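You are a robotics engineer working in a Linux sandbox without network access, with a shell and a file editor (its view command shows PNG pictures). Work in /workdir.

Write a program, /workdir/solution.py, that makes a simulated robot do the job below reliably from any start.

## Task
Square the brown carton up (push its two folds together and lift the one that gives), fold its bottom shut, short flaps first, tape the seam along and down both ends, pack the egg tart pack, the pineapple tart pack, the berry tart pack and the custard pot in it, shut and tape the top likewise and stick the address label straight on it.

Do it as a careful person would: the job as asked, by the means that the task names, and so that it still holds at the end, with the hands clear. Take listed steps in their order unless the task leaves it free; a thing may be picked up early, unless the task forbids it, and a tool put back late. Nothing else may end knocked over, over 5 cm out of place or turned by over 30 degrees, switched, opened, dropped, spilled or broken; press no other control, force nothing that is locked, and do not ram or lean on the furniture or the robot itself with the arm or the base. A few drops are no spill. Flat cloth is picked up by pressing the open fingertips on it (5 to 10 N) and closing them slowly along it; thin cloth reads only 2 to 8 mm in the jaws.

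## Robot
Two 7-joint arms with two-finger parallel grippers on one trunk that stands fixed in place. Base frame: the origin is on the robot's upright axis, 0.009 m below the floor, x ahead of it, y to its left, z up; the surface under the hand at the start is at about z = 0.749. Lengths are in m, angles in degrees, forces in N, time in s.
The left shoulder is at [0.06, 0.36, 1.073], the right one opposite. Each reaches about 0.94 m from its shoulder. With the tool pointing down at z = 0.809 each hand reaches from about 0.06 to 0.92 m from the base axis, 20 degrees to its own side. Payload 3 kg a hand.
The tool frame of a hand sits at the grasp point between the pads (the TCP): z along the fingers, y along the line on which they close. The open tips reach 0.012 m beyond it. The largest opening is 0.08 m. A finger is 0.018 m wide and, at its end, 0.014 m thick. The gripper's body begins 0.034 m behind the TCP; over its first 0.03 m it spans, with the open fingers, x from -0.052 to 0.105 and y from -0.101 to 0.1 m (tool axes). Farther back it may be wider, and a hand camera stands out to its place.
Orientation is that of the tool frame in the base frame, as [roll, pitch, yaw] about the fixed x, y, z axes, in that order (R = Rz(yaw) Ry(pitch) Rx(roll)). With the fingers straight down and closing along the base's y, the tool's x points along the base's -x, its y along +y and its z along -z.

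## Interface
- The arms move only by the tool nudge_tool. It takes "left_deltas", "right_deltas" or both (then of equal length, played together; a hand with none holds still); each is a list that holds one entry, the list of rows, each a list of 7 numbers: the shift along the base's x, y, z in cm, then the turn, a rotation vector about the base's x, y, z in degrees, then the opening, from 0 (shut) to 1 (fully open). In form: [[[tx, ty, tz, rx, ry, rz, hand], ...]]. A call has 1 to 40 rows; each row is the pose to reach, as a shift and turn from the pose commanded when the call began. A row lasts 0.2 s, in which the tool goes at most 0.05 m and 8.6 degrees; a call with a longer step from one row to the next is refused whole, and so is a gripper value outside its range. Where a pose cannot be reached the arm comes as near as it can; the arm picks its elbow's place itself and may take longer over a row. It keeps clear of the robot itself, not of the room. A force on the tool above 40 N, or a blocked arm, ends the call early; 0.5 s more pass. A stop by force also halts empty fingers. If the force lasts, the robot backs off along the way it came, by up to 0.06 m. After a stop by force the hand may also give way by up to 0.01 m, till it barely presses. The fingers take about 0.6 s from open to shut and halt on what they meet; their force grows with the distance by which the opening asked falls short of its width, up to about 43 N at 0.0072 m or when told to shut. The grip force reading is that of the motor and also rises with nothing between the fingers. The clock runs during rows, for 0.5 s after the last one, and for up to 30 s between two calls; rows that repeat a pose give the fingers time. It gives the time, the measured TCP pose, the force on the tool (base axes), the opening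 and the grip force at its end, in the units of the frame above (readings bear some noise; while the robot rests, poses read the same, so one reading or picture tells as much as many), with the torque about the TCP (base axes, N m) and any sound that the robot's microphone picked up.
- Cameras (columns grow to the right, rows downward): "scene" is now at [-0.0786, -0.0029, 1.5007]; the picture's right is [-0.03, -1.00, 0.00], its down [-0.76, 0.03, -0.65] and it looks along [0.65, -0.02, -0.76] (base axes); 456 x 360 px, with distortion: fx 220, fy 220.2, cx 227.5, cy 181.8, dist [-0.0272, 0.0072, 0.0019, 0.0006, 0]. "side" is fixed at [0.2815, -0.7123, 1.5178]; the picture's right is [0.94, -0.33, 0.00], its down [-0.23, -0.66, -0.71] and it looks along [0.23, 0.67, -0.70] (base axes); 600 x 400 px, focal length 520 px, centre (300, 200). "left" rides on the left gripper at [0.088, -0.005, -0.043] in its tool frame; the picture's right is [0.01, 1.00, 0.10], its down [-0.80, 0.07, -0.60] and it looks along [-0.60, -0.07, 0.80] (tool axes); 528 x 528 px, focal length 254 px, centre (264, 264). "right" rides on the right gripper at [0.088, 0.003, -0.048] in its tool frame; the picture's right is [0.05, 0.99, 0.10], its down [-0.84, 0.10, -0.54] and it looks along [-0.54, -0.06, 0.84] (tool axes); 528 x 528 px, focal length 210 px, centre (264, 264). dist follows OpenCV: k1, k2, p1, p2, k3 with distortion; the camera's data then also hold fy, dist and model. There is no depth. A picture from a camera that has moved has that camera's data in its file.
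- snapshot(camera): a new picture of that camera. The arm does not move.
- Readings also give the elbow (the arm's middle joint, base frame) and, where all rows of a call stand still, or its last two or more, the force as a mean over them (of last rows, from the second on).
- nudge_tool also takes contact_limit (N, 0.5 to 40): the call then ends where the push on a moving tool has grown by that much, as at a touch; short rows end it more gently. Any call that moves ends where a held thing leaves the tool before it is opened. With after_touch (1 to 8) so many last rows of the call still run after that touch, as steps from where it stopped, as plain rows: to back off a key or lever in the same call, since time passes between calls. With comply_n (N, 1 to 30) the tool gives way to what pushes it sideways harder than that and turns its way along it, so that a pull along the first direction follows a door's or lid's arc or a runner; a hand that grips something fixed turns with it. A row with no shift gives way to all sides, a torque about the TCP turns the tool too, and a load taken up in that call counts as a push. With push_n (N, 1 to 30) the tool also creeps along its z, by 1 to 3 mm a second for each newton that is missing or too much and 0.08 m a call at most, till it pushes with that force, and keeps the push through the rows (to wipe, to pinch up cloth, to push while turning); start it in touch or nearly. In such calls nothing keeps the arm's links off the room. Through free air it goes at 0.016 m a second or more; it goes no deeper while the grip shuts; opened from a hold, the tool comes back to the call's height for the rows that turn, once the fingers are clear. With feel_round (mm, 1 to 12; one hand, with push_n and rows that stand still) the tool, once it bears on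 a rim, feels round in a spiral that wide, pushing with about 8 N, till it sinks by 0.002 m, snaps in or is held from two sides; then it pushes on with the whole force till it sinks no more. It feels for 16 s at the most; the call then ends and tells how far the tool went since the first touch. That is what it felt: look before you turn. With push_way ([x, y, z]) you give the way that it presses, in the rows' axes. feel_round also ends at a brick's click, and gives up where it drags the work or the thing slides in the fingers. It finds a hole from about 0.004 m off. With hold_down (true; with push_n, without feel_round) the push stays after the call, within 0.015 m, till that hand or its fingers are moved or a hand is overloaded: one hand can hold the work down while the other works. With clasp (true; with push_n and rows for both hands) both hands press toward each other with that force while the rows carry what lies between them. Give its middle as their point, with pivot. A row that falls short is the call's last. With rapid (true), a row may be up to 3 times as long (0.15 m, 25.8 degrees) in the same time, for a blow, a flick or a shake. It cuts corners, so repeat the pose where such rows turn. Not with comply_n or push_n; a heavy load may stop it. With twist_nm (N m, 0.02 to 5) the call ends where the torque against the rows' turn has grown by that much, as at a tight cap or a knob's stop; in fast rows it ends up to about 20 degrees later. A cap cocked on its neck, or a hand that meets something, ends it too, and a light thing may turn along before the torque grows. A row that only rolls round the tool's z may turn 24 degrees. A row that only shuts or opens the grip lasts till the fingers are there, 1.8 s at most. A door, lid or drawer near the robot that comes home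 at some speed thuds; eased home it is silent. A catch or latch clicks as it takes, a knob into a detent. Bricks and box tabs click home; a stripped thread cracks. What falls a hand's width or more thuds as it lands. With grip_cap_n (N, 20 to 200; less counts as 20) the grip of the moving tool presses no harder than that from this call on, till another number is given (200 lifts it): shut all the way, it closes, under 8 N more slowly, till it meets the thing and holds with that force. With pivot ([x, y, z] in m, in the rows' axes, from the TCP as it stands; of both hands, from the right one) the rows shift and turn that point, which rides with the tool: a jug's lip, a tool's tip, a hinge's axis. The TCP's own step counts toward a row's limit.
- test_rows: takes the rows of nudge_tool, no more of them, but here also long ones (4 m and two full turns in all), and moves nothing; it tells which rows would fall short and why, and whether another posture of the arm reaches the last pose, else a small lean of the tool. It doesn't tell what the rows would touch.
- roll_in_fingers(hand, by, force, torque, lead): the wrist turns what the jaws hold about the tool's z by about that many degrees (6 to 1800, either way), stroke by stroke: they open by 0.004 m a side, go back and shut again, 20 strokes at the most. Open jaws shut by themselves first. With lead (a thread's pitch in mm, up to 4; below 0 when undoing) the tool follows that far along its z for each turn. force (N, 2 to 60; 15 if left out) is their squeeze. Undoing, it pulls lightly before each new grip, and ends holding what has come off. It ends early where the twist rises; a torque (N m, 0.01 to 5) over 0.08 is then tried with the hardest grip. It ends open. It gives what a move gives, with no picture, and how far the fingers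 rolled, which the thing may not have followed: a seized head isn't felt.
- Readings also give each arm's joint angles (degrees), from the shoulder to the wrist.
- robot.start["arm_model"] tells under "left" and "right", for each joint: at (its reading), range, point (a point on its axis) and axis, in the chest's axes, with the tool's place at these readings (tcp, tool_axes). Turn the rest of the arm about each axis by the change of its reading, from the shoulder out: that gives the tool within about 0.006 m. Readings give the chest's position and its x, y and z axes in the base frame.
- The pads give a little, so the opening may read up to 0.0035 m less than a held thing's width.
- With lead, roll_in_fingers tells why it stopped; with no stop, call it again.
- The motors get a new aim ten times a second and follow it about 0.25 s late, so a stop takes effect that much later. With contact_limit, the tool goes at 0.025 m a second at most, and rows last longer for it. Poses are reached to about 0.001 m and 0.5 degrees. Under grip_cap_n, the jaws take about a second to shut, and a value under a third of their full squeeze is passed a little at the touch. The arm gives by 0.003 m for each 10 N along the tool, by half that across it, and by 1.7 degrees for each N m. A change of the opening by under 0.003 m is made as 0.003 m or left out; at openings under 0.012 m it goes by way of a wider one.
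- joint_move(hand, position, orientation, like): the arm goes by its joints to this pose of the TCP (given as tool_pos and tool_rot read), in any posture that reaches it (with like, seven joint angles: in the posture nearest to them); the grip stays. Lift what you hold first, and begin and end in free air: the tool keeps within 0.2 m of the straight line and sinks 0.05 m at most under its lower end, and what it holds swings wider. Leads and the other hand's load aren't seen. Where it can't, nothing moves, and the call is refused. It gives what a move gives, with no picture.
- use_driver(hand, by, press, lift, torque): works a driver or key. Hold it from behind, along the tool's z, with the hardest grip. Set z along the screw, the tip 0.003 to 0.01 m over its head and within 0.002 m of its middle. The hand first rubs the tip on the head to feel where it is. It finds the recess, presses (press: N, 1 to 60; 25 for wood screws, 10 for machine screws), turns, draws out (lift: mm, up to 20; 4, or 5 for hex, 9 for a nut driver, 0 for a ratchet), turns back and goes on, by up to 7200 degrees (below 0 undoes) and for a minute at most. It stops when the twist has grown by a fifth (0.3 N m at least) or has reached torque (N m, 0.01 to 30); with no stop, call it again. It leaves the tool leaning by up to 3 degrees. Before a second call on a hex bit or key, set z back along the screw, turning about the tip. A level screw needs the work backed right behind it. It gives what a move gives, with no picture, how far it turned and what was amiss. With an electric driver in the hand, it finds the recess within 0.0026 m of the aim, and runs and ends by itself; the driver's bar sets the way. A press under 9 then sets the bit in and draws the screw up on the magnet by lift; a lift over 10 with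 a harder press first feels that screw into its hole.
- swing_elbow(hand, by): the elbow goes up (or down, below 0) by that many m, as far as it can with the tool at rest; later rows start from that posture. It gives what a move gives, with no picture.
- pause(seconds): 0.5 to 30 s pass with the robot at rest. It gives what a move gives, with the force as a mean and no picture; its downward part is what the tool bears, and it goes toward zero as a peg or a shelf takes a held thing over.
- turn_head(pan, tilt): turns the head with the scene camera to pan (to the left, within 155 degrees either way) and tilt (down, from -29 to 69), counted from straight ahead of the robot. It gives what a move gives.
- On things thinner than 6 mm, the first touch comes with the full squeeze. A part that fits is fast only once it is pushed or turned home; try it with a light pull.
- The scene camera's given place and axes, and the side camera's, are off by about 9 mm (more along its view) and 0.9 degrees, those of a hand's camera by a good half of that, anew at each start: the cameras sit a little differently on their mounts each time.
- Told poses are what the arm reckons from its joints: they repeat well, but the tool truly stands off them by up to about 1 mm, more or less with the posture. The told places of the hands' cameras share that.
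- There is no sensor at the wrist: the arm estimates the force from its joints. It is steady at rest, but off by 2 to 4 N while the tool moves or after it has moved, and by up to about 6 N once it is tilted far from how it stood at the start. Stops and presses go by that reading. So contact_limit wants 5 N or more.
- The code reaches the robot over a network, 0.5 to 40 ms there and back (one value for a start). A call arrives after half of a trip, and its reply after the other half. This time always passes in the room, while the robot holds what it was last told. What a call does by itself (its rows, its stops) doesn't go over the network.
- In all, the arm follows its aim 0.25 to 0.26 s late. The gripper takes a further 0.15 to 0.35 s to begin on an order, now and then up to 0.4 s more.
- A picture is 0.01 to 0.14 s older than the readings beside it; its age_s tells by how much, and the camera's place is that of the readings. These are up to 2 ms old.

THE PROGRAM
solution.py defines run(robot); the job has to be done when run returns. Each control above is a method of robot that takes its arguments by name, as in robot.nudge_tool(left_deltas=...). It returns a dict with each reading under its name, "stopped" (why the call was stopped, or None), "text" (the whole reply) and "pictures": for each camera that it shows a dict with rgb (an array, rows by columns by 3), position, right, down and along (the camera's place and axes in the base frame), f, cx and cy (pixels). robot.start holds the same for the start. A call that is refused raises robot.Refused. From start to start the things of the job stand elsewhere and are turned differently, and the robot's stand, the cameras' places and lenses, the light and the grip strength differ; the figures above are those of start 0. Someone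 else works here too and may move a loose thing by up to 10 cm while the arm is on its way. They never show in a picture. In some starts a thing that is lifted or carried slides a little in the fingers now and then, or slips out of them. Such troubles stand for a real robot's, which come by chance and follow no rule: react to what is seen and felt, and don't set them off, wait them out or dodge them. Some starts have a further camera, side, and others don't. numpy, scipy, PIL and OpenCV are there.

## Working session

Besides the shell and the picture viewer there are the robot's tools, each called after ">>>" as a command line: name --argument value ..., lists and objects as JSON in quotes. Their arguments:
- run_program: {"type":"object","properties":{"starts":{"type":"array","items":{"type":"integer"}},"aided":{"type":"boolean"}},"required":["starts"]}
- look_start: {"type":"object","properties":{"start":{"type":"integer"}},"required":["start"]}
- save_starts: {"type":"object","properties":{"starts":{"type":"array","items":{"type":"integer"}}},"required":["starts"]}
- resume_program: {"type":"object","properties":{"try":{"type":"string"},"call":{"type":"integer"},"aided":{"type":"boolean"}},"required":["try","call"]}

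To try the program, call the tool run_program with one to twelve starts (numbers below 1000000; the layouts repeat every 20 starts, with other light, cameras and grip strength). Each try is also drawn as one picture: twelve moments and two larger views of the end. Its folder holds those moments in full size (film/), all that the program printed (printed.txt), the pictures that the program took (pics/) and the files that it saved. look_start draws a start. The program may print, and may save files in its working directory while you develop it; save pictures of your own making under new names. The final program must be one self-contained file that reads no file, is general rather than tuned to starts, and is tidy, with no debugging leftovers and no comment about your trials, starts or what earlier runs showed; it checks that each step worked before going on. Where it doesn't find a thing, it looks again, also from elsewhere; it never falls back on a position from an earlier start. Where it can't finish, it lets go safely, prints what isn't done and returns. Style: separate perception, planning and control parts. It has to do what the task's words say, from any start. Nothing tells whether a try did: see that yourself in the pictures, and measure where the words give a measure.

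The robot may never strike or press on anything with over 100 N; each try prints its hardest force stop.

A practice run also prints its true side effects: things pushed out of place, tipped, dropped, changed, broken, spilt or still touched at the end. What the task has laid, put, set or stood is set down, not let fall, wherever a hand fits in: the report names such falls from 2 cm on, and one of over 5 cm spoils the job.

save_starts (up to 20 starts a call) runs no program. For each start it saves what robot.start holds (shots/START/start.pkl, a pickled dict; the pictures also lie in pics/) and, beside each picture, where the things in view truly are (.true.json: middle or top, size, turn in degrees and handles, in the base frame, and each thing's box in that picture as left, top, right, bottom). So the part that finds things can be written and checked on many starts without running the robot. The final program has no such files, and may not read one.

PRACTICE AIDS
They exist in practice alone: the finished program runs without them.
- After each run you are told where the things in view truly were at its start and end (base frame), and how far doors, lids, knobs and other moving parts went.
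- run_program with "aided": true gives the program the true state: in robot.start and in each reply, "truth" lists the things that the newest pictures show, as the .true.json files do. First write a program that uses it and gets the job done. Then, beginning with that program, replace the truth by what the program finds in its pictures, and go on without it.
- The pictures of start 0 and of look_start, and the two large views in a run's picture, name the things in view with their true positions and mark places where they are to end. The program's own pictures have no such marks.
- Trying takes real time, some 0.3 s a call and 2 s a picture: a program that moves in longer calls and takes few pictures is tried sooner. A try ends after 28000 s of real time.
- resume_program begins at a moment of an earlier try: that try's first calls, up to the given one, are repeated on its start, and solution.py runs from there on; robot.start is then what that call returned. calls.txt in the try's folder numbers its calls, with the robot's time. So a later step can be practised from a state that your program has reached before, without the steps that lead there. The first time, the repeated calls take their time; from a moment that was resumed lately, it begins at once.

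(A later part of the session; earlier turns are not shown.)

```bash
cd /workdir && cat src/e_strokes.py
```

```text
# ======================================================================================
# Planning: the strokes of the hands
#
# A stage is {hand: pose}; a hand that it doesn't name waits. A stroke is {section: stages}.
# ======================================================================================

END = {"left": -1, "right": 1}    # at which end of the carton's x axis each hand works
PACKING_LEAN = 11                 # a hand that leans away from its camera by this much fits into the carton


def tips(place, pointing, camera_side):
    """The tool's pose with its fingertips at a place."""
    return aim(np.array(place, float), pointing, camera_side) @ shift(0, 0, -TIP)


def both(pose_at_end, *arguments):
    return {hand: pose_at_end(end, *arguments) for hand, end in END.items()}


def solo(hand, poses):
    return [{hand: frame} for frame in poses]


def moved(stage, motion):
    return {hand: motion @ frame for hand, frame in stage.items()}


def up(height):
    return shift(0, 0, height)


def whole(stroke):
    return [stage for section in stroke.values() for stage in section]


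def squaring(blank, press=0.005):
    """One hand bears against the -x fold; the other lifts the +x fold and bends the creases past square."""
    holder, lifter = HANDS if blank.frame[1, 0] < 0 else HANDS[::-1]

    def on_folds(angle, gap=0.0):
        swell = np.interp(angle, (0, 90), (0, 0.004))
        gap += swell + np.interp(angle, (15, 40), (-0.008, 0))
        slide, lean = 0.16 * (1 - cos(min(angle, 80))), np.interp(angle, (40, 75, 100), (3, 32, 46))
        radius = 0.16 - np.interp(angle, (90, 103, 140), (0, press, 0))
        low = shift(slide - blank.FOLD - gap, 0, np.interp(lean, (3, 32, 46), (0.003, 0.016, 0.031)))
        high = shift(0.04 + slide + gap + radius * cos(angle), 0, 0.004 + swell + radius * sin(angle))
        return {holder: blank.frame @ low @ turn(Y, -lean) @ tips((-FINGER_HALF, 0, 0), -Z, -X),
                lifter: blank.frame @ high @ turn(Y, np.interp(angle, (10, 90), (-3, -45)))
                @ tips((FINGER_HALF, 0, -0.007), -Z, X)}

    beside, along = on_folds(2, 0.015), blank.frame[:3, 0]
    back = [up(0.003 + press) @ on_folds(angle)[lifter] for angle in (125, 110, 95, 80)]
    return {"near": [moved(beside, up(0.11)), moved(beside, up(0.02)), beside],
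            "lift": [on_folds(angle) for angle in (2, 9, 15, 20, 30)],
            "raise": [on_folds(angle) for angle in (45, 60, 70, 80, 85, 90, 95, 100, 103)],
            "make way": solo(holder, [shift(way) @ on_folds(103)[holder]
                                      for way in (0.01 * Z - 0.015 * along, 0.2 * Z - 0.14 * along)]),
            "bend": solo(lifter, [on_folds(angle)[lifter] for angle in (110, 120, 130, 140)]),
            "leave": solo(lifter, back + [shift(0.03 * along + 0.05 * Z) @ back[-1]])}


def carry_path(carton, goal, lift):
    """The carton on its way to another place and side."""
    steps = max(1, round(abs(goal["tip"] - carton["tip"]) / 10), round(apart(carton.frame, goal.frame)[1] / 10))
    return [carton.but(up(lift) @ blend(carton.frame, goal.frame, part), tip=carton["tip"] * (1 - part) + goal["tip"] * part)
            for part in np.linspace(0, 1, steps + 1)] + [goal]


def along_with(stage, carton, path):
    return [moved(stage, later.middle() @ inv(carton.middle())) for later in path]


def clasping(carton, goal, squeeze=0.005):
    """Both hands press on the end walls and carry the carton.

    They point down, unless flaps stand in their way or they are to roll it by a quarter turn. Where level hands
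    would come too low, they slope; then they find no friction, and only shove the carton over the table.
    """
    def on_wall(end, gap):
        wall = carton.deck() @ shift(end * (carton.HALF[0] + gap), 0, 0)
        if goal["tip"] != carton["tip"]:
            hold = shift(0, -0.02 if carton["tip"] % 180 else -0.04, -0.04) @ turn(X, 45)
        elif carton["tip"] % 180 == 0 and carton[carton.upper_end() + "+y"] < 80:
            hold = up(-0.03)
        else:
            return wall @ tips((0, 0, -0.03), -Z - 0.05 * end * X, end * X) @ shift(FINGER_HALF, 0, 0)
        return wall @ hold @ tips(ORIGIN, -end * X * cos(slope) - Z * sin(slope), Z) @ shift(-FINGER_HALF, 0, 0)

    slope, lift = (30, 0) if carton.stands_open() else (8, 0.018)
    near = [moved(both(on_wall, 0.035), up(0.07)), both(on_wall, 0.015), both(on_wall, 0.006)]
    carry = along_with(both(on_wall, -squeeze), carton, carry_path(carton, goal, lift))
    off = [along_with(both(on_wall, gap), carton, [goal])[0] for gap in (0.015, 0.035)]
    return {"near": near, "squeeze": [both(on_wall, -squeeze)], "carry": carry[:-1], "lower": carry[-1:],
            "leave": [off[0], moved(off[1], up(0.07))]}


def tipping_path(carton, goal):
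    """The lying carton is raised a little, towed until its lower edge is in place, and tipped over that edge."""
    def on_edge(frame, angle):
        rise = (carton.WALL + carton.BOARD) / 2
        return carton.but(frame @ shift(0, carton.HALF[1] * sin(angle) + rise * (1 - cos(angle)), 0), tip=-270 - angle)

    towed = goal.frame @ inv(on_edge(pose(), 90).frame)
    return ([on_edge(blend(carton.frame, towed, part), 6 + 14 * part) for part in np.linspace(0, 1, 4)]
            + [on_edge(towed, angle) for angle in range(30, 91, 10)])


def tipping(carton, goal):
    """The left hand takes the lying carton by its upper long flap and tips it onto its bottom."""
    pinch = carton.deck() @ tips((-0.075, 0.018 - carton.FLAP - carton.WALL / 2, -0.002), Y + X, -Y)
    tip = along_with({"left": pinch}, carton, tipping_path(carton, goal))
    return {"near": solo("left", [pinch @ up(-0.08), pinch]), "tip": tip, "leave": solo("left", [tip[-1]["left"] @ up(-0.08)])}


def splaying(carton):
    """Both hands bend the long top flaps outward, so that a hand fits between them."""
    def on_flap(end, out, height):
        return (carton.deck() @ tips((0, -end * out, height), -Z * cos(15) + end * Y * sin(15), -end * Y)
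                @ shift(-FINGER_HALF, 0, 0))

    bend = [both(on_flap, 0.0815 + 0.055 * sin(angle) - 0.002 * cos(angle), 0.055 * cos(angle) + 0.002 * (sin(angle) - 1))
            for angle in range(0, 91, 15)]
    return {"near": [both(on_flap, 0.065, 0.14), both(on_flap, 0.065, 0.056)], "bend": bend,
            "leave": bend[:2:-1] + [both(on_flap, 0.11, 0.14)]}


def folding_shorts(carton, angles, camera_sides=(-1, -1)):
    """The inner finger of each hand bends a short flap in, to its angle ({end: angle})."""
    def on_flap(end, out, height):
        return (carton.deck() @ shift(end * out, 0, height) @ turn(Y, 8 * end)
                @ tips((end * WIDEST / 2, 0, 0), -Z, camera_sides[end > 0] * Y))

    def bent(end, least_height):
        angle = angles[end]
        return on_flap(end, 0.1217 - 0.036 * sin(angle) + 0.002 * cos(angle),
                       max(0.036 * cos(angle) + 0.002 * sin(angle) - 0.006, least_height))

    near = [both(on_flap, *spot) for spot in ((0.18, 0.13), (0.155, 0.1), (0.15, 0.055))]
    bend = [both(on_flap, *spot) for spot in ((0.138, 0.055), (0.118, 0.05), (0.104, 0.035), (0.1, 0.01))]
    return {"near": near, "bend": bend + [both(bent, -0.006), both(bent, -1)], "leave": [bend[-1], near[1], near[0]]}


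def on_long_flap(end, carton, angle):
    """Shut fingers behind a long flap: the left hand's at +y, the right hand's at -y."""
    radius, lean = np.interp(angle, (0, 45, 90), (0.08, 0.055, 0.05)), np.interp(angle, (0, 60), (12, 25))
    spot = 0, end * (radius * sin(angle) - 0.0815), radius * cos(angle) - np.interp(angle, (0, 45), (0.017, 0.002))
    tool = tips(spot, -Z * cos(lean) + end * (Y * sin(lean) - X * sin(20)), -end * Y)
    inward = end * Y * cos(max(angle, 0)) - Z * sin(max(angle, 0))
    return carton.deck() @ shift(-inward * (0.002 + abs(inward @ tool[:3, :2]) @ (FINGER_HALF, FINGER_THICK))) @ tool


def folding_longs(carton, behind, catch):
    """Both hands bend the long flaps shut, from an angle behind them.

    With `catch`, the right hand holds both short flaps down until the first long flap lies over them.
    """
    def stages(*angles):
        return [both(on_long_flap, carton, angle) for angle in angles]

    half = stages(*np.linspace(behind, 40, 7))
    above = {hand: frame @ up(-0.07) for hand, frame in half[0].items()}
    stroke = {"near": [above], "half": half}
    if catch:
        over, *down = (carton.deck() @ tips((s, -0.045, height), -Z, -Y)
                       for s, height in ((0, 0.09), (-0.012, 0.045), (0, 0.02), (0, -0.004)))
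        stroke = {"near": [{"left": above["left"], "right": over}] + solo("right", down),
                  "first": solo("left", [stage["left"] for stage in half]) + solo("right", [over]),
                  "half": solo("right", [up(0.03) @ above["right"]] + [stage["right"] for stage in [above] + half])}
    return {**stroke, "bend": stages(60, 75, 85, 92, 97), "leave": stages(50) + [moved(*stages(10), up(0.05))]}


GUN_GRIP = shift(-0.048, -0.018, Gun.MIDDLE + 0.001) @ turn(Y, -28) @ aim(ORIGIN, -Z, X)


def taping(carton, grip=GUN_GRIP):
    """The roller goes up the +x wall, along the seam and down the -x wall while the left hand holds the carton.

    The gun can yield in the jaws, so a few degrees of `pry` keep its roller pressed on.
    """
    def roller(s, height, slope, pry=0):
        tool = aim(np.array([s, 0, height]), -Y, X * cos(slope) - Z * sin(slope)) @ shift(-Gun.ROLLER) @ grip
        return {"right": carton.deck() @ turn(Y, pry, tool[:3, 3]) @ tool}

    def over_edge(s, first, slopes, pries):
        return [roller(s + 0.0175 * cos(angle), 0.0175 * sin(angle) - 0.006, slope, pry)
                for angle, slope, pry in zip(range(first, first + 91, 15), slopes, pries)]

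    def astride(side, height, lean=0):
        return {"left": carton.deck() @ tips((-0.1, side, height), -Z * cos(lean) + X * sin(lean), -X)}

    def beside(side, height):
        return {"left": carton.deck() @ tips((0.04, side, height), -Z + 0.1 * (X - Y), Y - X)}

    return {"hold": [{**astride(0, 0.1, 22), **roller(0.18, -0.01, 80)}, astride(0, 0.004, 22), astride(0, 0.001),
                     astride(0, -0.005)],
            "near": [roller(0.16, -0.048, 80), roller(0.145, -0.048, 80)],
            "first end": [roller(0.1365, -0.048, 80, 4)] + over_edge(0.118, 0, [80] * 7, (7, 7, 6.5, 5.5, 4, 2, 0)),
            "tack": [roller(0.07, 0.0118, 82)],
            "make way": [astride(0, 0.05), astride(0.22, 0.09)],
            "seam": [roller(0, 0.011, 70), roller(-0.06, 0.011, 50), roller(-0.1, 0.011, 34, 1)],
            "come back": [beside(0.13, 0.05), beside(0.05, 0.015)],
            "hold again": [beside(0.05, -0.005)],
            "last end": over_edge(-0.118, 90, np.linspace(30, 15, 7), (1.5, 1.5, 1.5, 1.5, 1, 0.5, 0))
            + [roller(s, height, 15) for s, height in ((-0.133, -0.005), (-0.13, -0.006), (-0.124, -0.041))],
            "cut": [roller(-0.125, -0.043, slope) for slope in (28, 33, 37, 40, 43, 46)]
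            + [roller(s, -0.044, slope) for s, slope in ((-0.124, 49), (-0.122, 51), (-0.119, 52))],
            "leave": [roller(-0.165, -0.04, 45), beside(0.05, 0.06)]}


def grips(thing):
    """Poses of the tool in a thing's frame to take it by, the handiest first."""
    if isinstance(thing, Gun):
        return [GUN_GRIP]
    offsets = dict.fromkeys(np.array([0, 0.18, -0.18, 0.45, -0.45, 0.72, -0.72]) * (thing["length"] - thing["width"]))
    return [turn(Z, yaw) @ tips((offset, 0, thing["height"] - 0.016), -Z * cos(lean) + X * sin(lean), X)
            for offset in offsets for lean in (PACKING_LEAN, 0, -6) for yaw in range(0, 360, max(thing.period, 45))]


def fit_for_packing(grip):
    """Whether a thing that is held so passes the carton's rim and comes down about level."""
    return norm(grip[:2, 3]) < 0.016 and abs(grip[2, 0] - sin(PACKING_LEAN)) < sin(13)


def opening_for(thing):
    return 0.05 if isinstance(thing, Gun) else min(thing["width"] + 0.012, WIDEST)


def setting_down(hand, tool):
    """Down to a pose and up again."""
    over, near = up(0.09) @ tool, up(0.025) @ tool
    return {"near": solo(hand, [over, near]), "down": solo(hand, [tool]), "leave": solo(hand, [over])}


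def packing(carton, hand, thing, grip, end, floor, camera_side):
    """Lower a thing onto a floor in the carton; at an end (-1 or 1), push it there, where the hand doesn't fit."""
    def inside(s, height, tilt):
        return (carton.frame @ shift(s, -0.003 * camera_side, height) @ turn(Y, -tilt)
                @ tips(ORIGIN, -Z * cos(PACKING_LEAN) + camera_side * Y * sin(PACKING_LEAN), camera_side * Y))

    s, tilt = 0.029 * end, 12 * end or 4 * (floor < 0.02)
    lowest = thing.but(inside(s, 0, tilt) @ inv(grip)).blocks()[0].corners()[:, 2].min()
    height = carton.frame[2, 3] + floor + 0.001 - lowest
    stroke = {"near": [inside(s, 0.24, tilt), inside(s, height + 0.02, tilt)], "down": [inside(s, height, tilt)],
              "clear": [inside(0.7 * s, height + 0.03, tilt)]}
    if end:
        low = max(0.022, thing["height"] - 0.022)
        stroke["behind"] = [inside(-0.018 * end, level, -6 * end) for level in (height + 0.03, low)]
        stroke["push"] = [inside(0.008 * end, low - 0.004, 8 * end)]
    stroke["leave"] = [inside(0, 0.13, 0), inside(0, 0.24, 0)]
    return {section: solo(hand, poses) for section, poses in stroke.items()}


def on_label(frame, heading, camera_side, slope, out=0.0, height=0.0):
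    """The right hand at a side of the label's free end, one finger over it and one under it."""
    way = turn(Z, heading)[:3, 0]
    spot = np.array([-0.048, -0.02 * np.sign(heading), height]) - out * way
    return {"right": frame @ tips(spot, way * cos(slope) - Z * sin(slope), camera_side * np.cross(way, Z))}


def peeling(label, hold, slope):
    """`hold` is the hand's heading against the label and the side of its camera."""
    pinch = on_label(label.frame, *hold, slope)
    return {"near": [on_label(label.frame, *hold, slope, 0.04, height) for height in (0.08, 0)], "pinch": [pinch],
            "peel": [moved(pinch, shift(height * Z - back * label.frame[:3, 0]))
                     for back, height in ((0.01, 0.005), (0.03, 0.015), (0.05, 0.045), (0.06, 0.1))]}


def over_label(spot, hold, x, y, height):
    """The left hand over the label, leaning away from the right one."""
    away = np.sign(hold[0]) * Y
    return {"left": spot @ tips(x * X + y * away + (height + 0.003) * Z, -Z * cos(20) - away * sin(20), away)}


def sticking(spot, hold, slope):
    """The right hand lays the label on a spot; the left presses it on while the right lets go."""
    def holder(out, height):
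        return on_label(spot, *hold, slope, out, height)

    return {"lay": [{**holder(0, 0.09), **over_label(spot, hold, 0, 0.1, 0.1)}, holder(0, 0.016)],
            "near": [over_label(spot, hold, 0.01, 0.01, 0.015)], "pin": [over_label(spot, hold, 0.01, 0.01, -0.003)],
            "let go": [holder(0, 0.022), holder(0.05, 0.022)],
            "leave": [holder(0.06, 0.08), over_label(spot, hold, 0.01, 0.02, 0.06)]}


def pressing(spot, hold):
    """The left hand presses on each quarter of the label."""
    return {quarter: [over_label(spot, hold, *quarter, height) for height in (0.04, 0.008, -0.003, 0.04)]
            for quarter in itertools.product((0.028, -0.028), (0.022, -0.022))}


def viewpoint(place, bearing, height=0.27):
    """A hand that points down, its camera seeing a place from that side."""
    side = turn(Z, bearing)[:3, 0]
    return tips(place + 0.6 * height * side + height * Z, -Z, side)


def survey_poses(hand, twist):
    """Poses from which a hand's camera sees the table from all sides."""
    mirror = np.array([1, -END[hand], 1])
    return [tips(mirror * place, mirror * pointing, at(turn(Z, twist), mirror * side)) for place, pointing, side in (
        ((0.57, 0.31, 1.05), -Z, (-0.15, 1, 0)), ((0.6, 0.38, 1.06), -Z, -X), ((0.65, 0.22, 1.03), (-0.52, 0, -0.85), -X),
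        ((0.48, 0.1, 1.04), -Z, (-1, 0.3, 0)), ((0.58, 0.12, 1.06), -Z, (-0.4, -1, 0)), ((0.51, 0.09, 1.05), (0, -0.56, -0.83), -Y))]
```

```bash
cd /workdir && cat src/e_ways.py src/f_control.py
```

```text
# ======================================================================================
# Planning: where to work, how to take hold, and where to set things aside
# ======================================================================================

WORK_PLACE = flat(0.548, -0.078, 0, -64)    # the middle of the region in which both arms reach all round a carton
WRIST_BALLS = np.array([(0, 0, -back, 0.05) for back in (0.142, 0.192, 0.242)])


def swept(stroke, tool_balls, cartons=()):
    """The space near the table that the hands pass through and that these cartons take, as balls."""
    space = np.vstack([carry_balls(frame, np.vstack([tool_balls[hand], WRIST_BALLS]))
                       for hand, poses in subdivide(whole(stroke), 0.015, 8).items() for frame in poses]
                      + [carton.balls() for carton in cartons])
    return space[space[:, 2] - space[:, 3] < 1.03]


def room_in(space, blocks):
    return clearance(space[:, :3], space[:, 3], blocks) if len(space) else math.inf


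class Claim:
    """The space that coming work takes: balls that it sweeps, and the carton wherever it comes to stand."""

    def __init__(self, balls=NO_BALLS, cartons=()):
        self.balls, self.blocks = balls, [block for carton in cartons for block in carton.blocks()]

    def bars_hand(self, thing, offsets):
        """Whether the carton would keep a hand from taking the thing, were that shifted by these offsets."""
        if not self.blocks:
            return np.zeros(len(offsets), bool)
        hands = [carry_balls(thing.frame @ grip, hand_balls(opening_for(thing), WRIST_BALLS))
                 for grip in grips(thing)[:8] if isinstance(thing, Gun) or fit_for_packing(grip)]
        return np.all([clearance(offsets[:, None] + hand[:, :3], hand[:, 3], self.blocks) < 0.011 for hand in hands], axis=0)

    def covers(self, thing):
        return room_in(self.balls, thing.blocks()) < 0.003 or self.bars_hand(thing, ORIGIN[None])[0]

    def room_below(self, level, centres, radii):
        """How far groups of balls lie, seen from above, from what is swept under a level."""
        free = np.ones(TABLE_GRID.shape[:2], bool)
        free[-1, -1] = False
        for x, y, _, radius in self.balls[self.balls[:, 2] - self.balls[:, 3] < level]:
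            free &= np.hypot(TABLE_GRID[..., 0] - x, TABLE_GRID[..., 1] - y) > radius
        cells = np.moveaxis(centres - TABLE_GRID[0, 0], -1, 0)[:2] / CELL
        return (ndimage.map_coordinates(ndimage.distance_transform_edt(free) * CELL, cells, order=1) - radii).min(-1)


def free_places(world, thing, needed, wanted):
    """Frames for a thing on the bare table, outside the claim that is needed; best outside the wanted one, and near."""
    spots = TABLE_GRID[::2, ::2].reshape(-1, 3) + world.height * Z
    spots, rated = spots[(spots[:, 0] > 0.3) & (spots[:, 0] < 0.9)], []
    yaws = range(-45, 61, 15) if thing is world.gun else yaw_of(thing.frame) + wrap(np.arange(0, thing.period, 30), thing.period)
    for yaw in yaws:
        turned = thing.but(turn(Z, yaw))
        centres, radii = turned.balls()[:, :3], turned.balls()[:, 3]
        level = world.height + (centres[:, 2] + radii).max() + 0.012
        cells = spots[world.table.distance(spots[:, None] + centres[centres[:, 2] - radii < 0.01] - 0.3 * Z).max(1) < -0.02]
        balls = cells[:, None] + centres, radii
        leeway, elbow_room = needed.room_below(level, *balls), clearance(*balls, world.obstacles(thing)[1:])
        unwanted = (wanted.room_below(level, *balls) < 0.015) | wanted.bars_hand(turned, cells)
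        costs = (norm(cells - thing.frame[:3, 3], axis=1) + abs(wrap(yaw - yaw_of(thing.frame))) / 900 + unwanted
                 + 0.7 * shortfall(elbow_room, 0.05) + 2 * shortfall(leeway, 0.025) + 0.3 * (cells[:, 0] > 0.82)
                 + sum(shortfall(norm((cells - shoulder)[:, :2], axis=1) - 0.3, 0.15) for shoulder in SHOULDER.values()))
        free = (leeway > 0.01) & (elbow_room > 0.012) & ~needed.bars_hand(turned, cells)
        rated += [(cost, *cell, yaw) for cost, cell in zip(costs[free], cells[free])]
    return [flat(*place) for _, *place in sorted(rated)]


def hands_with(opening, load=NO_BALLS):
    return {"left": hand_balls(opening), "right": hand_balls(opening, load)}


def difficulty(stroke, tool_balls, obstacles, cartons=()):
    """How hard a stroke is to reach, and to keep clear of the obstacles on the table (under 1 is feasible)."""
    tightness = shortfall(room_in(swept(stroke, tool_balls, cartons), obstacles[1:]), 0.02)
    return tightness if tightness >= 1 else max(tightness, plan_stroke(whole(stroke), AT_REST, tool_balls, obstacles)[1])


def shutting_work(frame):
    """The strokes that need most reach and room while the carton stands in a frame: (stroke, tool balls, cartons)."""
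    with_gun = hands_with(0.03, Gun().but(inv(GUN_GRIP)).balls())
    taped = Carton().but(frame, tip=-180).bent("bottom", x=90, y=90)
    upright = taped.but(tip=-360).bent("top", y=-60)
    rolls = {"first": clasping(taped.but(tip=-90), taped)["leave"], "second": clasping(taped, taped.but(tip=-270))["near"]}
    return [(rolls, hands_with(0.04), []), (taping(taped), with_gun, [taped]), (taping(upright), with_gun, []),
            (splaying(upright), hands_with(0.06), [upright]), (folding_longs(upright, -62, True), hands_with(0.02), [])]


def turning_work(lying_frame, frame):
    """The same for turning it over, when it lies on its side in another frame."""
    tube = Carton().but(lying_frame)
    taped = tube.but(frame, tip=-180).bent("bottom", x=90, y=90)
    lying = taped.but(lying_frame, tip=-270)
    upright = taped.but(tip=-360)
    return [*((clasping(start, goal), hands_with(0.04), carry_path(start, goal, 0)[::3])
              for start, goal in ((tube, tube.but(frame, tip=-180)), (taped, lying))),
            (tipping(lying, upright), hands_with(0.04), tipping_path(lying, upright)[::3])]


def easiest_place(world, work_in, near, yaws=(0,)):
    """A frame close to a given one in which some work is easy enough, or else the best there is."""
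    best = math.inf, near
    for x, y, yaw in sorted(itertools.product((0, 0.015, -0.015, -0.03), (0, -0.02, 0.02, -0.04, -0.06), yaws),
                            key=lambda option: norm(np.array(option) * (1, 1, 0.002))):
        frame = near @ flat(x, y, 0, yaw)
        cost = shortfall(-world.table.distance(at(frame, 0, 0, -0.3)) - 0.08, 0.06)
        for stroke, balls, cartons in work_in(frame):
            if cost < best[0]:
                cost = max(cost, difficulty(stroke, balls, world.fixed + world.label.blocks(), cartons))
        if cost < best[0] - 0.03:
            best = cost, frame
        if cost < 0.55:
            break
    return best[1]


def choose_work_places(world):
    """Where the carton is to stand and where to lie, and the claim of the work there."""
    standing = easiest_place(world, shutting_work, up(world.height) @ WORK_PLACE)
    lying = easiest_place(world, lambda frame: turning_work(frame, standing), standing @ shift(0, 0.03, 0), (0, -10, -20))
    work = shutting_work(standing) + turning_work(lying, standing)
    return standing, lying, Claim(np.vstack([swept(*part) for part in work]), [cartons[0] for *_, cartons in work if cartons])


def choose_grip(world, thing, joints, obstacles):
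    """The free hand, grip and opening with which a thing is best taken from between obstacles, or None."""
    options, candidates = [], grips(thing)
    for (rank, grip), opening in itertools.product(enumerate(candidates), opening_for(thing) - np.array([0, 0.006])):
        way_up = [up(height) @ thing.frame @ grip for height in (0, 0.015, 0.04, 0.09)]
        room = path_clearance(way_up, hand_balls(opening, WRIST_BALLS), obstacles[1:])
        if room > 0.001:
            awkward = rank / len(candidates) + 0.8 * (not fit_for_packing(grip)) + 30 * (opening_for(thing) - opening)
            options.append((shortfall(room, 0.007) + awkward, grip, opening))
    best = 9, None
    for cost, grip, opening in sorted(options, key=lambda option: option[0]):
        for hand in ["right"] if thing is world.gun else HANDS:
            if cost < best[0] and hand not in world.held:
                stages = whole(setting_down(hand, thing.frame @ grip))
                reach = plan_stroke(stages, joints, hands_with(opening), world.obstacles(), alone=True)[1]
                if reach < 0.9 and cost + reach < best[0]:
                    best = cost + reach, (hand, grip, opening)
    return best[1]


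def label_spot(carton, heading):
    """On the near long flap, the label's long side along the seam."""
    return carton.deck() @ shift(0, -0.037, 0) @ turn(Z, 0 if heading > 0 else 180)


def choose_label_hold(world, carton):
    """The hold on the label, and the hand's slope at the feeder, with the carton standing so; or None."""
    obstacles = [block for block in world.fixed if block is not world.feeder]
    for limit, square, slope, side, camera_side in itertools.product((0.5, 0.9), (90, 75, 60), (28, 42), (1, -1), (-1, 1)):
        hold = side * square, side * camera_side
        peel = peeling(world.label, hold, slope)
        if (room_in(swept(peel, {"right": PALM_BALLS}), [world.feeder]) > 0.004
                and difficulty(peel, hands_with(0.04), obstacles + carton.blocks()) < limit
                and difficulty(sticking(label_spot(carton, hold[0]), hold, 10), hands_with(0.03), obstacles) < limit):
            return hold, slope
    return None


def choose_label_place(world, gun_at_home):
    """The shut carton, turned so that the label can be laid on it, and clear of the place where the gun belongs."""
    gun_space = np.vstack([gun_at_home.balls(), swept(setting_down("right", gun_at_home.frame @ GUN_GRIP), hands_with(0.05))])
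    options = []
    for x, y, yaw in itertools.product((0.56, 0.52, 0.6, 0.48), (-0.05, -0.01, 0.03, 0.07), (-22, -10, -34)):
        goal = world.carton.but(flat(x, y, world.height, yaw))
        if room_in(gun_space, goal.blocks()) > 0.012:
            options.append((norm([x - 0.56, y + 0.04, (yaw + 22) / 400]), goal))
    for _, goal in sorted(options, key=lambda option: option[0]):
        if (difficulty(clasping(world.carton, goal), hands_with(0.06), world.fixed, carry_path(world.carton, goal, 0)) < 0.7
                and choose_label_hold(world, goal)):
            return goal
    raise Trouble("there is no place to label the carton in")


# ======================================================================================
# Control
# ======================================================================================

ROW_TIME, MOST_ROWS = 0.2, 40


class Arms:
    """Both arms: poses in, robot calls out."""

    def __init__(self, robot, world):
        self.robot, self.world, self.reading = robot, world, robot.start
        self.aim = {hand: self.pose(hand) for hand in HANDS}
        self.opening = {hand: min(self.width(hand), WIDEST) for hand in HANDS}

    def pose(self, hand):
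        rotation = Rotation.from_euler("xyz", self.reading[hand + "_tool_rot"], degrees=True)
        return pose(self.reading[hand + "_tool_pos"], rotation.as_matrix())

    def force(self, hand):
        return np.array(self.reading[hand + "_wrist_force"])

    def width(self, hand):
        return self.reading[hand + "_gripper_width"]

    def holds(self, hand):
        """Whether something thicker than a sheet is pressed between the fingers."""
        return self.width(hand) > 0.012 and self.reading[hand + "_grip_force"] > 2

    def heard(self, sound):
        return sound in self.reading.get("heard", "")

    def joints(self):
        return {hand: np.array(self.reading[hand + "_joint angles"]) for hand in HANDS}

    def balls(self, but_for=None):
        return {hand: hand_balls(self.width(hand), self.world.load(hand, but_for)) for hand in HANDS}

    def _call(self, control, **arguments):
        self.reading = getattr(self.robot, control)(**arguments)
        for hand, (thing, grip) in list(self.world.held.items()):
            thing.frame = self.pose(hand) @ inv(grip)
            if hand + " hand): the held thing left" in (self.reading["stopped"] or ""):
                self.world.lose(hand)

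    def _play(self, rows, **options):
        """Send rows of poses ({hand: poses}). False if the robot stopped on the way."""
        for first in range(0, max(map(len, rows.values())), MOST_ROWS):
            part = {hand: poses[first:first + MOST_ROWS] for hand, poses in rows.items()}
            deltas = {hand + "_deltas": [[[*map(float, (row[:3, 3] - self.aim[hand][:3, 3]) * 100),
                                           *map(float, rotation_between(self.aim[hand], row)),
                                           float(np.clip(self.opening[hand] / WIDEST, 0, 1))] for row in poses]]
                      for hand, poses in part.items()}
            self._call("nudge_tool", **deltas, **options)
            if self.reading["stopped"] or any("out of reach" in key for key in self.reading):
                self.aim.update({hand: self.pose(hand) for hand in part})
                return False
            self.aim.update({hand: poses[-1] for hand, poses in part.items()})
        return True

    def try_move(self, stages, speed=0.15, turning=35, settle=0, **options):
        """Go through stages in straight lines. False if stopped on the way."""
        now = {hand: self.aim[hand] for stage in stages for hand in stage}
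        rows = subdivide([now] + stages, speed * ROW_TIME, turning * ROW_TIME)
        return self._play({hand: poses[1:] + poses[-1:] * settle for hand, poses in rows.items()}, **options)

    def move(self, stages, speed=0.15, **options):
        if not self.try_move(stages, speed, **options):
            raise Trouble("a move was cut short (%s)" % (self.reading["stopped"] or "out of reach"))

    def touch(self, stage, limit=6):
        """Go slowly toward a stage. True if something was met before it."""
        return not self.try_move([stage], 0.012, contact_limit=limit)

    def withdraw(self, hand, length=0.06):
        return self.try_move([{hand: up(0.01) @ self.aim[hand] @ up(-length)}], 0.06)

    def grip(self, openings, **options):
        if not options and all(self.opening[hand] == opening for hand, opening in openings.items()):
            return
        self.opening.update(openings)
        self._play({hand: [self.aim[hand]] * 2 for hand in openings}, **options)

    def wait(self, seconds):
        self._call("pause", seconds=seconds)

    def plan(self, stages, alone=False):
        return plan_stroke(stages, self.joints(), self.balls(but_for=self.world.label), self.world.obstacles(), alone)

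    def _routes(self, goals, caution):
        """Routes for a list of (hand, posture), one arm after the other, or None."""
        joints, balls, routes = self.joints(), self.balls(), []
        least_gap = min(0.1 * caution, arms_gap(joints, balls), arms_gap({**joints, **dict(goals)}, balls)) - 0.005
        for hand, goal in goals:
            start, joints[hand] = joints[hand], goal
            other_arm = body_balls(OTHER[hand], joints[OTHER[hand]], balls[OTHER[hand]])
            route = (arms_gap(joints, balls) > least_gap
                     and plan_route(hand, start, goal, balls[hand], other_arm, self.world.obstacles(), caution))
            if not route:
                return None
            routes.append((hand, route))
        return routes

    def travel(self, goals):
        """Bring arms to postures ({hand: joints}) through free air; the one that is in the other's way goes first."""
        orders = sorted(itertools.permutations(goals.items()),
                        key=lambda order: -arms_gap({**self.joints(), **dict(order[:1])}, self.balls()))
        orders += [((OTHER[order[0][0]], PARKED), *order) for order in orders]
        routes = next(filter(None, (self._routes(order, caution) for caution in (1, 0.5) for order in orders)), None)
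        if routes is None:
            raise Trouble("no free way for the arm")
        for hand, route in routes:
            for via in route:
                for leg in short_legs(hand, self.joints()[hand], via):
                    if abs(leg - self.joints()[hand]).max() > 2:
                        self._joint_move(hand, leg)

    def _joint_move(self, hand, joints):
        target = tool_pose(hand, joints)
        angles = Rotation.from_matrix(target[:3, :3]).as_euler("xyz", degrees=True)
        try:
            self._call("joint_move", hand=hand, position=target[:3, 3].tolist(), orientation=angles.tolist(),
                       like=joints.tolist())
        except self.robot.Refused:
            if abs(joints - self.joints()[hand]).max() < 20:
                return self.move([{hand: target}])
            self._joint_move(hand, (joints + self.joints()[hand]) / 2)
            return self._joint_move(hand, joints)
        self.aim[hand] = self.pose(hand) if self.reading["stopped"] else target
        if self.reading["stopped"]:
            raise Trouble("the arm was stopped (%s)" % self.reading["stopped"])

    def reach(self, stages):
        """Go to each hand's first pose in the stages, in a posture from which the rest can be followed.

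        A hand that has no part in them is parked.
        """
        goals, cost = self.plan(stages)
        if cost > 1:
            raise Trouble("the work is out of the arms' reach")
        self.travel({**AT_REST, **goals})

    def park(self, *hands):
        self.travel({hand: PARKED for hand in hands or HANDS})


class Eyes:
    """Takes the cameras where they see the things, and keeps the world up to date."""

    def __init__(self, arms, world):
        self.arms, self.world, self.corrections = arms, world, {}

    def views(self, cameras):
        arms, views = self.arms, []
        arms.wait(0.5)
        bodies = {hand: np.column_stack(body_balls(hand, arms.joints()[hand], hand_balls(arms.width(hand)))) for hand in HANDS}
        for camera in cameras:
            blocks = hand_blocks(arms.pose(camera), arms.width(camera)) if camera in HANDS else []
            balls = np.vstack([body[:9] if hand == camera else body for hand, body in bodies.items()])
            views.append(View(camera, arms.robot.snapshot(camera=camera)["pictures"][camera], blocks, balls))
            if self.corrections:
                views[-1].correct(*self.corrections[camera])
        return views

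    def survey(self):
        """See the whole table, learn how the cameras sit, and find all things."""
        self.arms.park()
        self.arms.robot.turn_head(pan=-3, tilt=50)
        for twist in (0, 25, -25):
            views = self.views(["scene"])
            for hand in HANDS:
                for frame in survey_poses(hand, twist):
                    self.arms.reach([{hand: frame}])
                    views += self.views([hand])
            mounts, spots = calibrate(views)
            for camera, mount in mounts.items():
                self.corrections[camera] = mount, white_balance([view for view in views if view.camera == camera])
            for view in views:
                view.correct(*self.corrections[view.camera])
            missing = take_stock(self.world, views, spots)
            if not missing:
                return
        raise Trouble("not to be seen: " + ", ".join(missing))

    def look_at(self, place, twist=0, height=0.27):
        """Pictures of a place from the head and from the empty hands."""
        stage = {}
        for hand in HANDS:
            if hand not in self.world.held:
                for bearing in (117 + twist, 150, 180, 210):
                    frame = viewpoint(place, -END[hand] * bearing, height)
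                    if (path_clearance([frame], hand_balls(WIDEST), self.world.obstacles()) > 0.04
                            and self.arms.plan([{**stage, hand: frame}], alone=not stage)[1] < 0.6):
                        stage[hand] = frame
                        break
        if stage:
            self.arms.reach([stage])
            self.arms.grip(dict.fromkeys(stage, WIDEST))
        return self.views([*stage, "scene"])

    def locate(self, *forms, freedoms=PLACE):
        """Measure where a thing is, and give the one of its possible forms that it has.

        If it has gone from its place, seek it on the whole table, also from other sides and further off.
        """
        thing = forms[0]
        for twist, height in ((0, 0.27), (35, 0.33), (-25, 0.36)):
            top = max(block.corners()[:, 2].max() for block in thing.blocks())
            views = self.look_at(np.append(thing.frame[:2, 3], (self.world.height + top) / 2), twist, height)
            searches = [(freedoms, False, SURE_FIT), (freedoms, True, GOOD_FIT)][len(forms) > 1:]
            if twist and thing in self.world.loose():
                searches.append((freedoms + TILT, True, GOOD_FIT))
            for *search, wanted in searches:
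                scores = [recognise(self.world, form, views, *search) for form in forms]
                if max(scores) >= wanted:
                    return forms[np.argmax(scores)]
        raise Trouble("the %s is not to be seen" % thing.name)

    def still_there(self, thing, cameras, least_fit=FAINT_FIT, within=0.01):
        """Whether the cameras, as they stand, see a thing in its known place."""
        views, shifts = self.views(cameras), (0,) if isinstance(thing, (Pot, Gun)) else (-50, 50, -25, 25, 0)
        fits = [fit(thing.varied("x", steps), views, PLACE, self.world.hiding(thing), (0.012, 0.008, 0.004)) for steps in shifts]
        twin, score = max(fits, key=lambda found: found[1])
        return score > least_fit and twin.offset_from(thing) < within

    def sees_colour(self, thing, camera):
        """Whether a camera sees a thing's colour where its top should be."""
        spots = [(x, y, thing["height"]) for x in (-0.02, -0.01, 0, 0.01, 0.02) for y in (-0.01, 0, 0.01)]
        return colour_share(self.views([camera]), thing.colour, at(thing.frame, spots)).mean() > 0.3

    def measure_tape(self):
        """How much of the carton's upper seam is taped, and how far the tape goes down each end."""
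        carton = self.world.carton
        self.arms.reach([both(lambda end: viewpoint(carton.seam_end(end)[:3, 3], yaw_of(carton.seam_end(end)), 0.16))])
        self.arms.grip(dict.fromkeys(HANDS, WIDEST))
        views = self.views(HANDS)
        if not recognise(self.world, carton, views):
            raise Trouble("the carton is not as it should be after taping")
        edges = [carton.seam_end(end) for end in (-1, 1)]
        return (sum(taped_length(views, edge @ turn(Z, 180), carton.HALF[0]) for edge in edges),
                [taped_length(views, edge @ turn(Y, 90), 0.05) for edge in edges])

    def measure_hold(self, hand):
        """See whether a held pack or pot has slid in the fingers, and if so, note how it is held now."""
        thing, _ = self.world.held[hand]
        squeezed = thing.but(width=self.arms.width(hand) + 0.001) if isinstance(thing, Pack) else thing
        twin, score = fit(squeezed, self.views([hand]), ("x", "y") + TILT)
        if score > GOOD_FIT and twin.offset_from(thing) > 0.006:
            self.world.held[hand] = thing, inv(twin.frame) @ self.arms.pose(hand)
```

```bash
cd /workdir && cat src/a_geometry.py src/b_models.py; cat dev/st.py dev/dr dev/go dev/ed.py
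```

```text
"""Erect, pack, tape and label a carton with two arms.

Parts: geometry, the models of the things, perception, planning, control, the steps of the job.
Lengths are in m, angles in degrees, forces in N; a pose is a 4 x 4 matrix in the base frame.
"""
import copy
import functools
import itertools
import math

import cv2
import numpy as np
from scipy import ndimage
from scipy.optimize import least_squares
from scipy.sparse.csgraph import dijkstra
from scipy.spatial.transform import Rotation


class Trouble(Exception):
    """A step did not work as it should."""


# ======================================================================================
# Geometry
# ======================================================================================

X, Y, Z = np.eye(3)
ORIGIN = np.zeros(3)
HANDS = ("left", "right")
OTHER = {"left": "right", "right": "left"}
inv, norm = np.linalg.inv, np.linalg.norm


def sin(angle):
    return np.sin(np.radians(angle))


def cos(angle):
    return np.cos(np.radians(angle))


def wrap(angle, period=360):
    return (angle + period / 2) % period - period / 2


def unit(vector):
    return np.asarray(vector, float) / norm(vector)


def pose(place=ORIGIN, rotation=np.eye(3)):
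    frame = np.eye(4)
    frame[:3, :3], frame[:3, 3] = rotation, place
    return frame


def shift(*way):
    return pose(way[0] if len(way) == 1 else way)


def turn(axis, angle, about=ORIGIN):
    rotation = cv2.Rodrigues(unit(axis) * math.radians(angle))[0]
    return pose(about - rotation @ about, rotation)


def flat(x, y, z, yaw):
    """A level frame."""
    return shift(x, y, z) @ turn(Z, yaw)


def aim(place, z_axis, x_hint):
    """The frame with this z axis whose x axis lies nearest to the hint."""
    z_axis = unit(z_axis)
    x_axis = unit(x_hint - z_axis * np.dot(x_hint, z_axis))
    return pose(place, np.column_stack([x_axis, np.cross(z_axis, x_axis), z_axis]))


def at(frame, *points):
    """Carry a point, or an array of points, out of a frame."""
    return np.asarray(points[0] if len(points) == 1 else points, float) @ frame[:3, :3].T + frame[:3, 3]


def yaw_of(frame):
    return math.degrees(math.atan2(frame[1, 0], frame[0, 0]))


def rotation_between(first, second):
    return Rotation.from_matrix(second[:3, :3] @ first[:3, :3].T).as_rotvec(degrees=True)


def apart(first, second):
    """Distance and angle between two poses."""
    return norm(second[:3, 3] - first[:3, 3]), norm(rotation_between(first, second))


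def blend(first, second, part):
    rotation = Rotation.from_rotvec(rotation_between(first, second) * part, degrees=True).as_matrix()
    return pose(first[:3, 3] * (1 - part) + second[:3, 3] * part, rotation @ first[:3, :3])


def subdivide(stages, length, angle):
    """Cut stages ({hand: pose}) into short steps: {hand: poses}. A hand that a stage doesn't name waits."""
    rows = {hand: [frame] for stage in stages[::-1] for hand, frame in stage.items()}
    for stage in stages[1:]:
        legs = {hand: (poses[-1], stage.get(hand, poses[-1])) for hand, poses in rows.items()}
        count = max(1, math.ceil((np.array([apart(*leg) for leg in legs.values()]) / (length, angle)).max() - 1e-6))
        for hand, leg in legs.items():
            rows[hand] += [blend(*leg, (i + 1) / count) for i in range(count)]
    return rows


NO_BALLS = np.zeros((0, 4))
BOX_CORNERS = np.array(list(itertools.product((-1, 1), repeat=3)))
DRUM_CORNERS = np.array([(cos(angle), sin(angle), z) for angle in range(0, 360, 15) for z in (-1, 1)])


class Block:
    """A box between two corners in a frame, or the upright drum that fits in it."""

    def __init__(self, frame, low, high, drum=False):
        self.frame = frame @ shift((np.array(low) + high) / 2)
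        self.half, self.drum = abs(np.array(high) - low) / 2, drum

    def distance(self, points):
        inside = abs((points - self.frame[:3, 3]) @ self.frame[:3, :3])
        beyond = inside - self.half
        if self.drum:
            beyond = np.stack([norm(inside[..., :2], axis=-1) - self.half[0], beyond[..., 2]], -1)
        return norm(np.maximum(beyond, 0), axis=-1) + np.minimum(beyond.max(-1), 0)

    def hides(self, eye, points):
        """Which points lie behind this block, seen from the eye."""
        start, ways = at(inv(self.frame), eye), (points - eye) @ self.frame[:3, :3] + 1e-12
        crossings = np.sort([(side * (self.half + 0.002) - start) / ways for side in (-1, 1)], axis=0)
        enter, leave = crossings[0].max(1), crossings[1].min(1)
        return (0 < leave) & (enter < np.minimum(leave, 1 - 0.012 / norm(ways, axis=1)))

    def corners(self):
        return at(self.frame, (DRUM_CORNERS if self.drum else BOX_CORNERS) * self.half)

    def points(self, pitch, inset=0.0):
        """A grid of points that fills the block."""
        inner = np.maximum(self.half - inset, 0)
        grid = np.array(list(itertools.product(*(np.linspace(-h, h, math.ceil(2 * h / pitch) + 1) for h in inner))))
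        if self.drum:
            grid[:, :2] *= inner[0] / np.maximum(norm(grid[:, :2], axis=1, keepdims=True), inner[0])
        return at(self.frame, grid)

    def balls(self):
        """Balls (x, y, z, radius) that fill the block."""
        radius = np.clip(self.half.min(), 0.006, 0.016)
        return np.insert(self.points(0.036, radius), 3, radius, axis=1)


def carry_balls(frame, balls):
    return np.column_stack([at(frame, balls[:, :3]), balls[:, 3]])


# ======================================================================================
# The things
# ======================================================================================

class Thing:
    """A thing with a frame under its middle, and measures from which its blocks follow."""
    SHIFTS, TURNS = {"x": X, "y": Y, "z": Z}, {"roll": X, "pitch": Y, "yaw": Z}
    period = 180    # the least turn after which it looks the same

    def __init__(self, name, colour, **measures):
        self.name, self.colour, self.measures, self.frame = name, colour, measures, pose()

    def __getitem__(self, measure):
        return self.measures[measure]

    def blocks(self):
        half = self["length"] / 2, self["width"] / 2
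        return [Block(self.frame, (-half[0], -half[1], 0), (*half, self["height"]))]

    def coloured_blocks(self):
        return self.blocks()

    def balls(self):
        return np.vstack([block.balls() for block in self.blocks()])

    def but(self, frame=None, **measures):
        """A copy with another frame or other measures."""
        twin = copy.copy(self)
        twin.frame, twin.measures = self.frame if frame is None else frame, {**self.measures, **measures}
        return twin

    def varied(self, name, steps):
        """A copy with one freedom or measure changed by so many mm or degrees."""
        if name in self.SHIFTS:
            return self.but(self.frame @ shift(self.SHIFTS[name] * steps / 1000))
        if name in self.TURNS:
            return self.but(self.frame @ turn(self.TURNS[name], steps))
        return self.but(**{name: self[name] + steps / (1000 if name in ("length", "width", "height") else 1)})

    def offset_from(self, twin):
        """How far any part of the thing lies from where a copy's frame would put it."""
        corners = np.vstack([block.corners() for block in self.blocks()])
        return norm(at(twin.frame @ inv(self.frame), corners) - corners, axis=1).max()

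    def become(self, twin):
        self.frame, self.measures = twin.frame, twin.measures


class Pack(Thing):
    def __init__(self, name, colour):
        super().__init__(name, colour, length=0.111, width=0.056, height=0.034)


class Pot(Thing):
    period = 15

    def __init__(self):
        super().__init__("custard pot", "blue", width=0.056)

    def __getitem__(self, measure):
        return self.measures["width"]    # it is as tall as it is wide

    def blocks(self, bottom=0.0):
        radius = self["width"] / 2
        return [Block(self.frame, (-radius, -radius, bottom), (radius, radius, self["height"]), drum=True)]

    def coloured_blocks(self):
        return self.blocks(self["height"] - 0.006)

    def offset_from(self, twin):
        return apart(self.frame, twin.frame)[0]


class Gun(Thing):
    """The tape gun on its side, x toward the roller that presses the tape on."""
    period = 360
    MIDDLE, ROLLER = 0.029, np.array([0.141, -0.05, 0.029])

    def __init__(self):
        super().__init__("tape gun", "red to orange", width=0.022)

    def blocks(self):
        return [Block(self.frame, (-0.151, -0.0285, 0.016), (-0.025, -0.0075, 0.041)),
                Block(self.frame, (-0.0172, -0.044, 0.006), (0.0908, 0.064, 0.055), drum=True),
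                Block(self.frame, (0.022, -0.005, 0), (0.052, 0.025, 0.058), drum=True),
                Block(self.frame, (0.08, -0.0625, 0), (0.154, -0.02, 0.055))]

    def coloured_blocks(self):
        return self.blocks()[:2]


class Label(Thing):
    """x points from its free end toward the feeder."""
    FEEDER_HEIGHT = 0.075

    def __init__(self):
        super().__init__("address label", "white", length=0.115, width=0.077, height=0.0002)

    def feeder(self):
        return Block(self.frame, (-0.034, -0.06, -self.FEEDER_HEIGHT), (0.086, 0.06, 0))


class Blank(Thing):
    """The carton while it lies flat, x toward the fold that gives: the one far from the slots in its upper layer."""
    FOLD = 0.2
    SLOTS = np.array([[(x, y, 0.01) for y in (-0.11, -0.09, -0.07, 0.07, 0.09, 0.11)] for x in np.arange(-0.046, -0.032, 0.001)])

    def __init__(self):
        super().__init__("flat carton", "brown")

    def blocks(self, bottom=0.0):
        return [Block(self.frame, (-0.196, -0.131, bottom), (0.199, 0.131, 0.0115)),
                Block(self.frame, (-self.FOLD, -0.05, bottom), (self.FOLD, 0.05, 0.0115))]

    def coloured_blocks(self):
        return self.blocks(0.006)


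class Carton(Thing):
    """The opened carton, x along its seams.

    `tip` is its turn about x: 0 upright, -90 with its top toward +y, -180 bottom up. `skew` is how far it is
    out of square. The flaps are named by their end and side; 0 is in line with the wall, 90 is shut.
    """
    HALF = np.array([0.1237, 0.0837])
    BOARD, WALL, FLAP = 0.004, 0.101, 0.08
    SIDES = {"+x": 0, "+y": 90, "-x": 180, "-y": 270}

    def __init__(self):
        flaps = {end + side: 0 for end in ("bottom", "top") for side in self.SIDES}
        super().__init__("carton", "brown", tip=-90, skew=0, **flaps)

    def _boards(self, middle):
        boards = []
        for side, angle in self.SIDES.items():
            short = side[1] == "x"
            way = turn(Z, angle)[:3, 0] * (self.HALF[int(not short)] - self.BOARD / 2)
            skew = turn(Z, self["skew"])
            wall = middle @ (shift(way) @ skew if short else shift(at(skew, way))) @ turn(Z, angle)
            corner = np.array([self.BOARD / 2, self.HALF[int(short)] - self.BOARD, self.WALL / 2])
            boards.append(Block(wall, -corner, corner))
            for end, over in (("top", 0), ("bottom", 180)):
                hinge = wall @ turn(X, over) @ shift(0, 0, corner[2] - short * self.BOARD) @ turn(Y, -self[end + side])
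                half = corner[0], corner[1] - short * 0.003
                boards.append(Block(hinge, (-half[0], -half[1], 0), (*half, self.FLAP)))
        return boards

    def middle(self):
        """The frame in the middle between its walls, z toward its top."""
        tipped = turn(X, self["tip"])
        return self.frame @ shift(0, 0, -min(board.corners()[:, 2].min() for board in self._boards(tipped))) @ tipped

    def blocks(self):
        return self._boards(self.middle())

    def bent(self, end, **angles):
        """A copy with the short (x) or long (y) flaps at an end bent to an angle."""
        return self.but(**{end + sign + axis: angle for axis, angle in angles.items() for sign in "+-"})

    def stands_open(self):
        return self["tip"] == -360 and self["top+y"] < 80

    def upper_end(self):
        return "bottom" if self["tip"] == -180 else "top"

    def deck(self):
        """The level frame in the middle of its upper face, flaps shut."""
        rise = (self.WALL + self.BOARD) / 2 if self["tip"] % 180 == 0 else self.HALF[1]
        return pose(self.middle()[:3, 3] + rise * Z, self.frame[:3, :3])

    def seam_end(self, end):
        """The level frame at an end (-1 or 1) of the upper seam, x outward."""
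        return self.deck() @ turn(Z, 90 - 90 * end) @ shift(self.HALF[0], 0, 0)


class World:
    """What is known of the table and the things on it."""

    def __init__(self):
        self.goods = [Pack("egg tart pack", "yellow"), Pack("pineapple tart pack", "lime"),
                      Pack("berry tart pack", "pink"), Pot()]
        self.carton, self.gun, self.label = Blank(), Gun(), Label()
        self.table, self.feeder, self.height = None, None, 0.745
        # Until the table has been seen, the arms keep well above it.
        self.fixed = [Block(pose(), (0.2, -1, 0), (1.3, 1, 0.84)), Block(pose(), (0.78, -1, 0), (1.3, 1, 1.02))]
        self.packed, self.held = [], {}    # held: {hand: (thing, the tool's pose in the thing's frame)}

    def loose(self):
        """The things on the table that a hand can set elsewhere."""
        away = self.packed + [thing for thing, _ in self.held.values()]
        return [thing for thing in self.goods + [self.gun] if thing not in away]

    def blocks(self, but_for=None):
        things = self.loose() + [self.carton] if self.table else []
        return [block for thing in things if thing is not but_for for block in thing.blocks()]

    def obstacles(self, but_for=None):
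        return self.fixed + self.blocks(but_for)

    def hiding(self, thing):
        """The blocks that may stand between a camera and a thing."""
        return [block for other in self.goods + [self.gun, self.carton] if other.colour != thing.colour
                for block in other.blocks()]

    def lose(self, hand):
        """What a hand held has left it, and should lie about under it."""
        thing, _ = self.held.pop(hand)
        thing.frame = flat(*thing.frame[:2, 3], self.height, yaw_of(thing.frame))

    def load(self, hand, but_for=None):
        """What a hand holds, as balls in its tool frame."""
        thing, grip = self.held.get(hand, (but_for, None))
        if thing is but_for:
            return NO_BALLS
        return thing.but(inv(grip)).balls()


from ptest import *
def state(k,i=1):
    if str(k)[0]=='d': return pickle.load(open('/workdir/v/dry_%s.pkl'%k[1:],'rb'))
    return pickle.load(open(sorted(glob.glob('/workdir/runs/%s/state_%02d.pkl'%(k if '_' in str(k) else '*_start%s'%k,i)))[-1],'rb'))[0]
def mkviews(D):
    V=[]
    for d in D['views']:
        v=View.__new__(View); vars(v).update(d); v.frame=v.told; v.masks={}; V.append(v)
        if 'corr' in D: v.correct(*D['corr'][v.camera])
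    return V
def survey(k):
    D=pickle.load(open(sorted(glob.glob('/workdir/runs/*_start%s/survey_*.pkl'%k))[-1],'rb')); V=mkviews(D); M,spots=calibrate(V)
    for c in CAMERAS:
        W=white_balance([v for v in V if v.camera==c]); [v.correct(M[c],W) for v in V if v.camera==c]
    return V,spots,D['T']
def why(stages,balls,obs,now=AT_REST):
    g,c=plan_stroke(stages,now,balls,obs); out='%.2f'%c
    if g:
        rows=subdivide(stages,.04,10); B={}
        for h in g:
            Q,miss=follow(h,g[h][None],rows[h]); Q=Q[0]; m=np.minimum(Q-JOINT_LOW,JOINT_HIGH-Q); m[:,3]=np.minimum(Q[:,3]-35,2*(JOINT_HIGH[3]-Q[:,3])); i,j=np.unravel_index(m.argmin(),m.shape); B[h]=C,R=body_balls(h,Q,balls[h])
            out+=' %s[j%d=%.0f@%d/%d link%.0f col%.0f miss%.0f]'%(h[0],j+1,Q[i,j],i,len(Q),1000*clearance(C[:,:12],R[:12],obs+ROBOT_BLOCKS).min(),1000*column_gap(C,R).min(),1000*miss[0])
        if len(B)>1: gp=gap_between(*B.values()); out+=' gap%.0f@%d'%(1000*gp.min(),gp.argmin())
    return out
#!/bin/bash
# dev/dr starts... : offline dry runs, 2 at a time
cd /workdir/dev; export OMP_NUM_THREADS=1 OPENBLAS_NUM_THREADS=1; printf "%s\n" "$@" | xargs -P2 -n1 python3 dryrun.py 2>&1 | tail -40 | cut -c1-700
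#!/bin/bash
# dev/go first last [state_run] : write the dev stub
printf "import sys; sys.path.insert(0,'/workdir/dev')\nimport run as dev\ndef run(robot): dev.main(robot,%s,%s,%s,%s)\n" $1 $2 "$([ -n "$3" ] && echo "'$3'" || echo None)" ${4:-2} > /workdir/solution.py
cd /workdir/dev && python3 -c "import run" && mkdir -p /workdir/bak && cat /workdir/src/*.py > /workdir/bak/$(ls /workdir/runs | tail -1 | cut -c1-3)_next.py
def sub(f,*pairs):
    import glob
    p=f if '/' in f else glob.glob('/workdir/src/%s*.py'%f)[0]; s=open(p).read()
    for a,b in zip(pairs[::2],pairs[1::2]):
        if '...»' in a:
            x,y=a.split('...»'); i=s.index(x); j=s.index(y,i+len(x)); s=s[:i]+b+s[j:]
        else:
            assert s.count(a)==1,(s.count(a),a); s=s.replace(a,b)
    open(p,'w').write(s)
```

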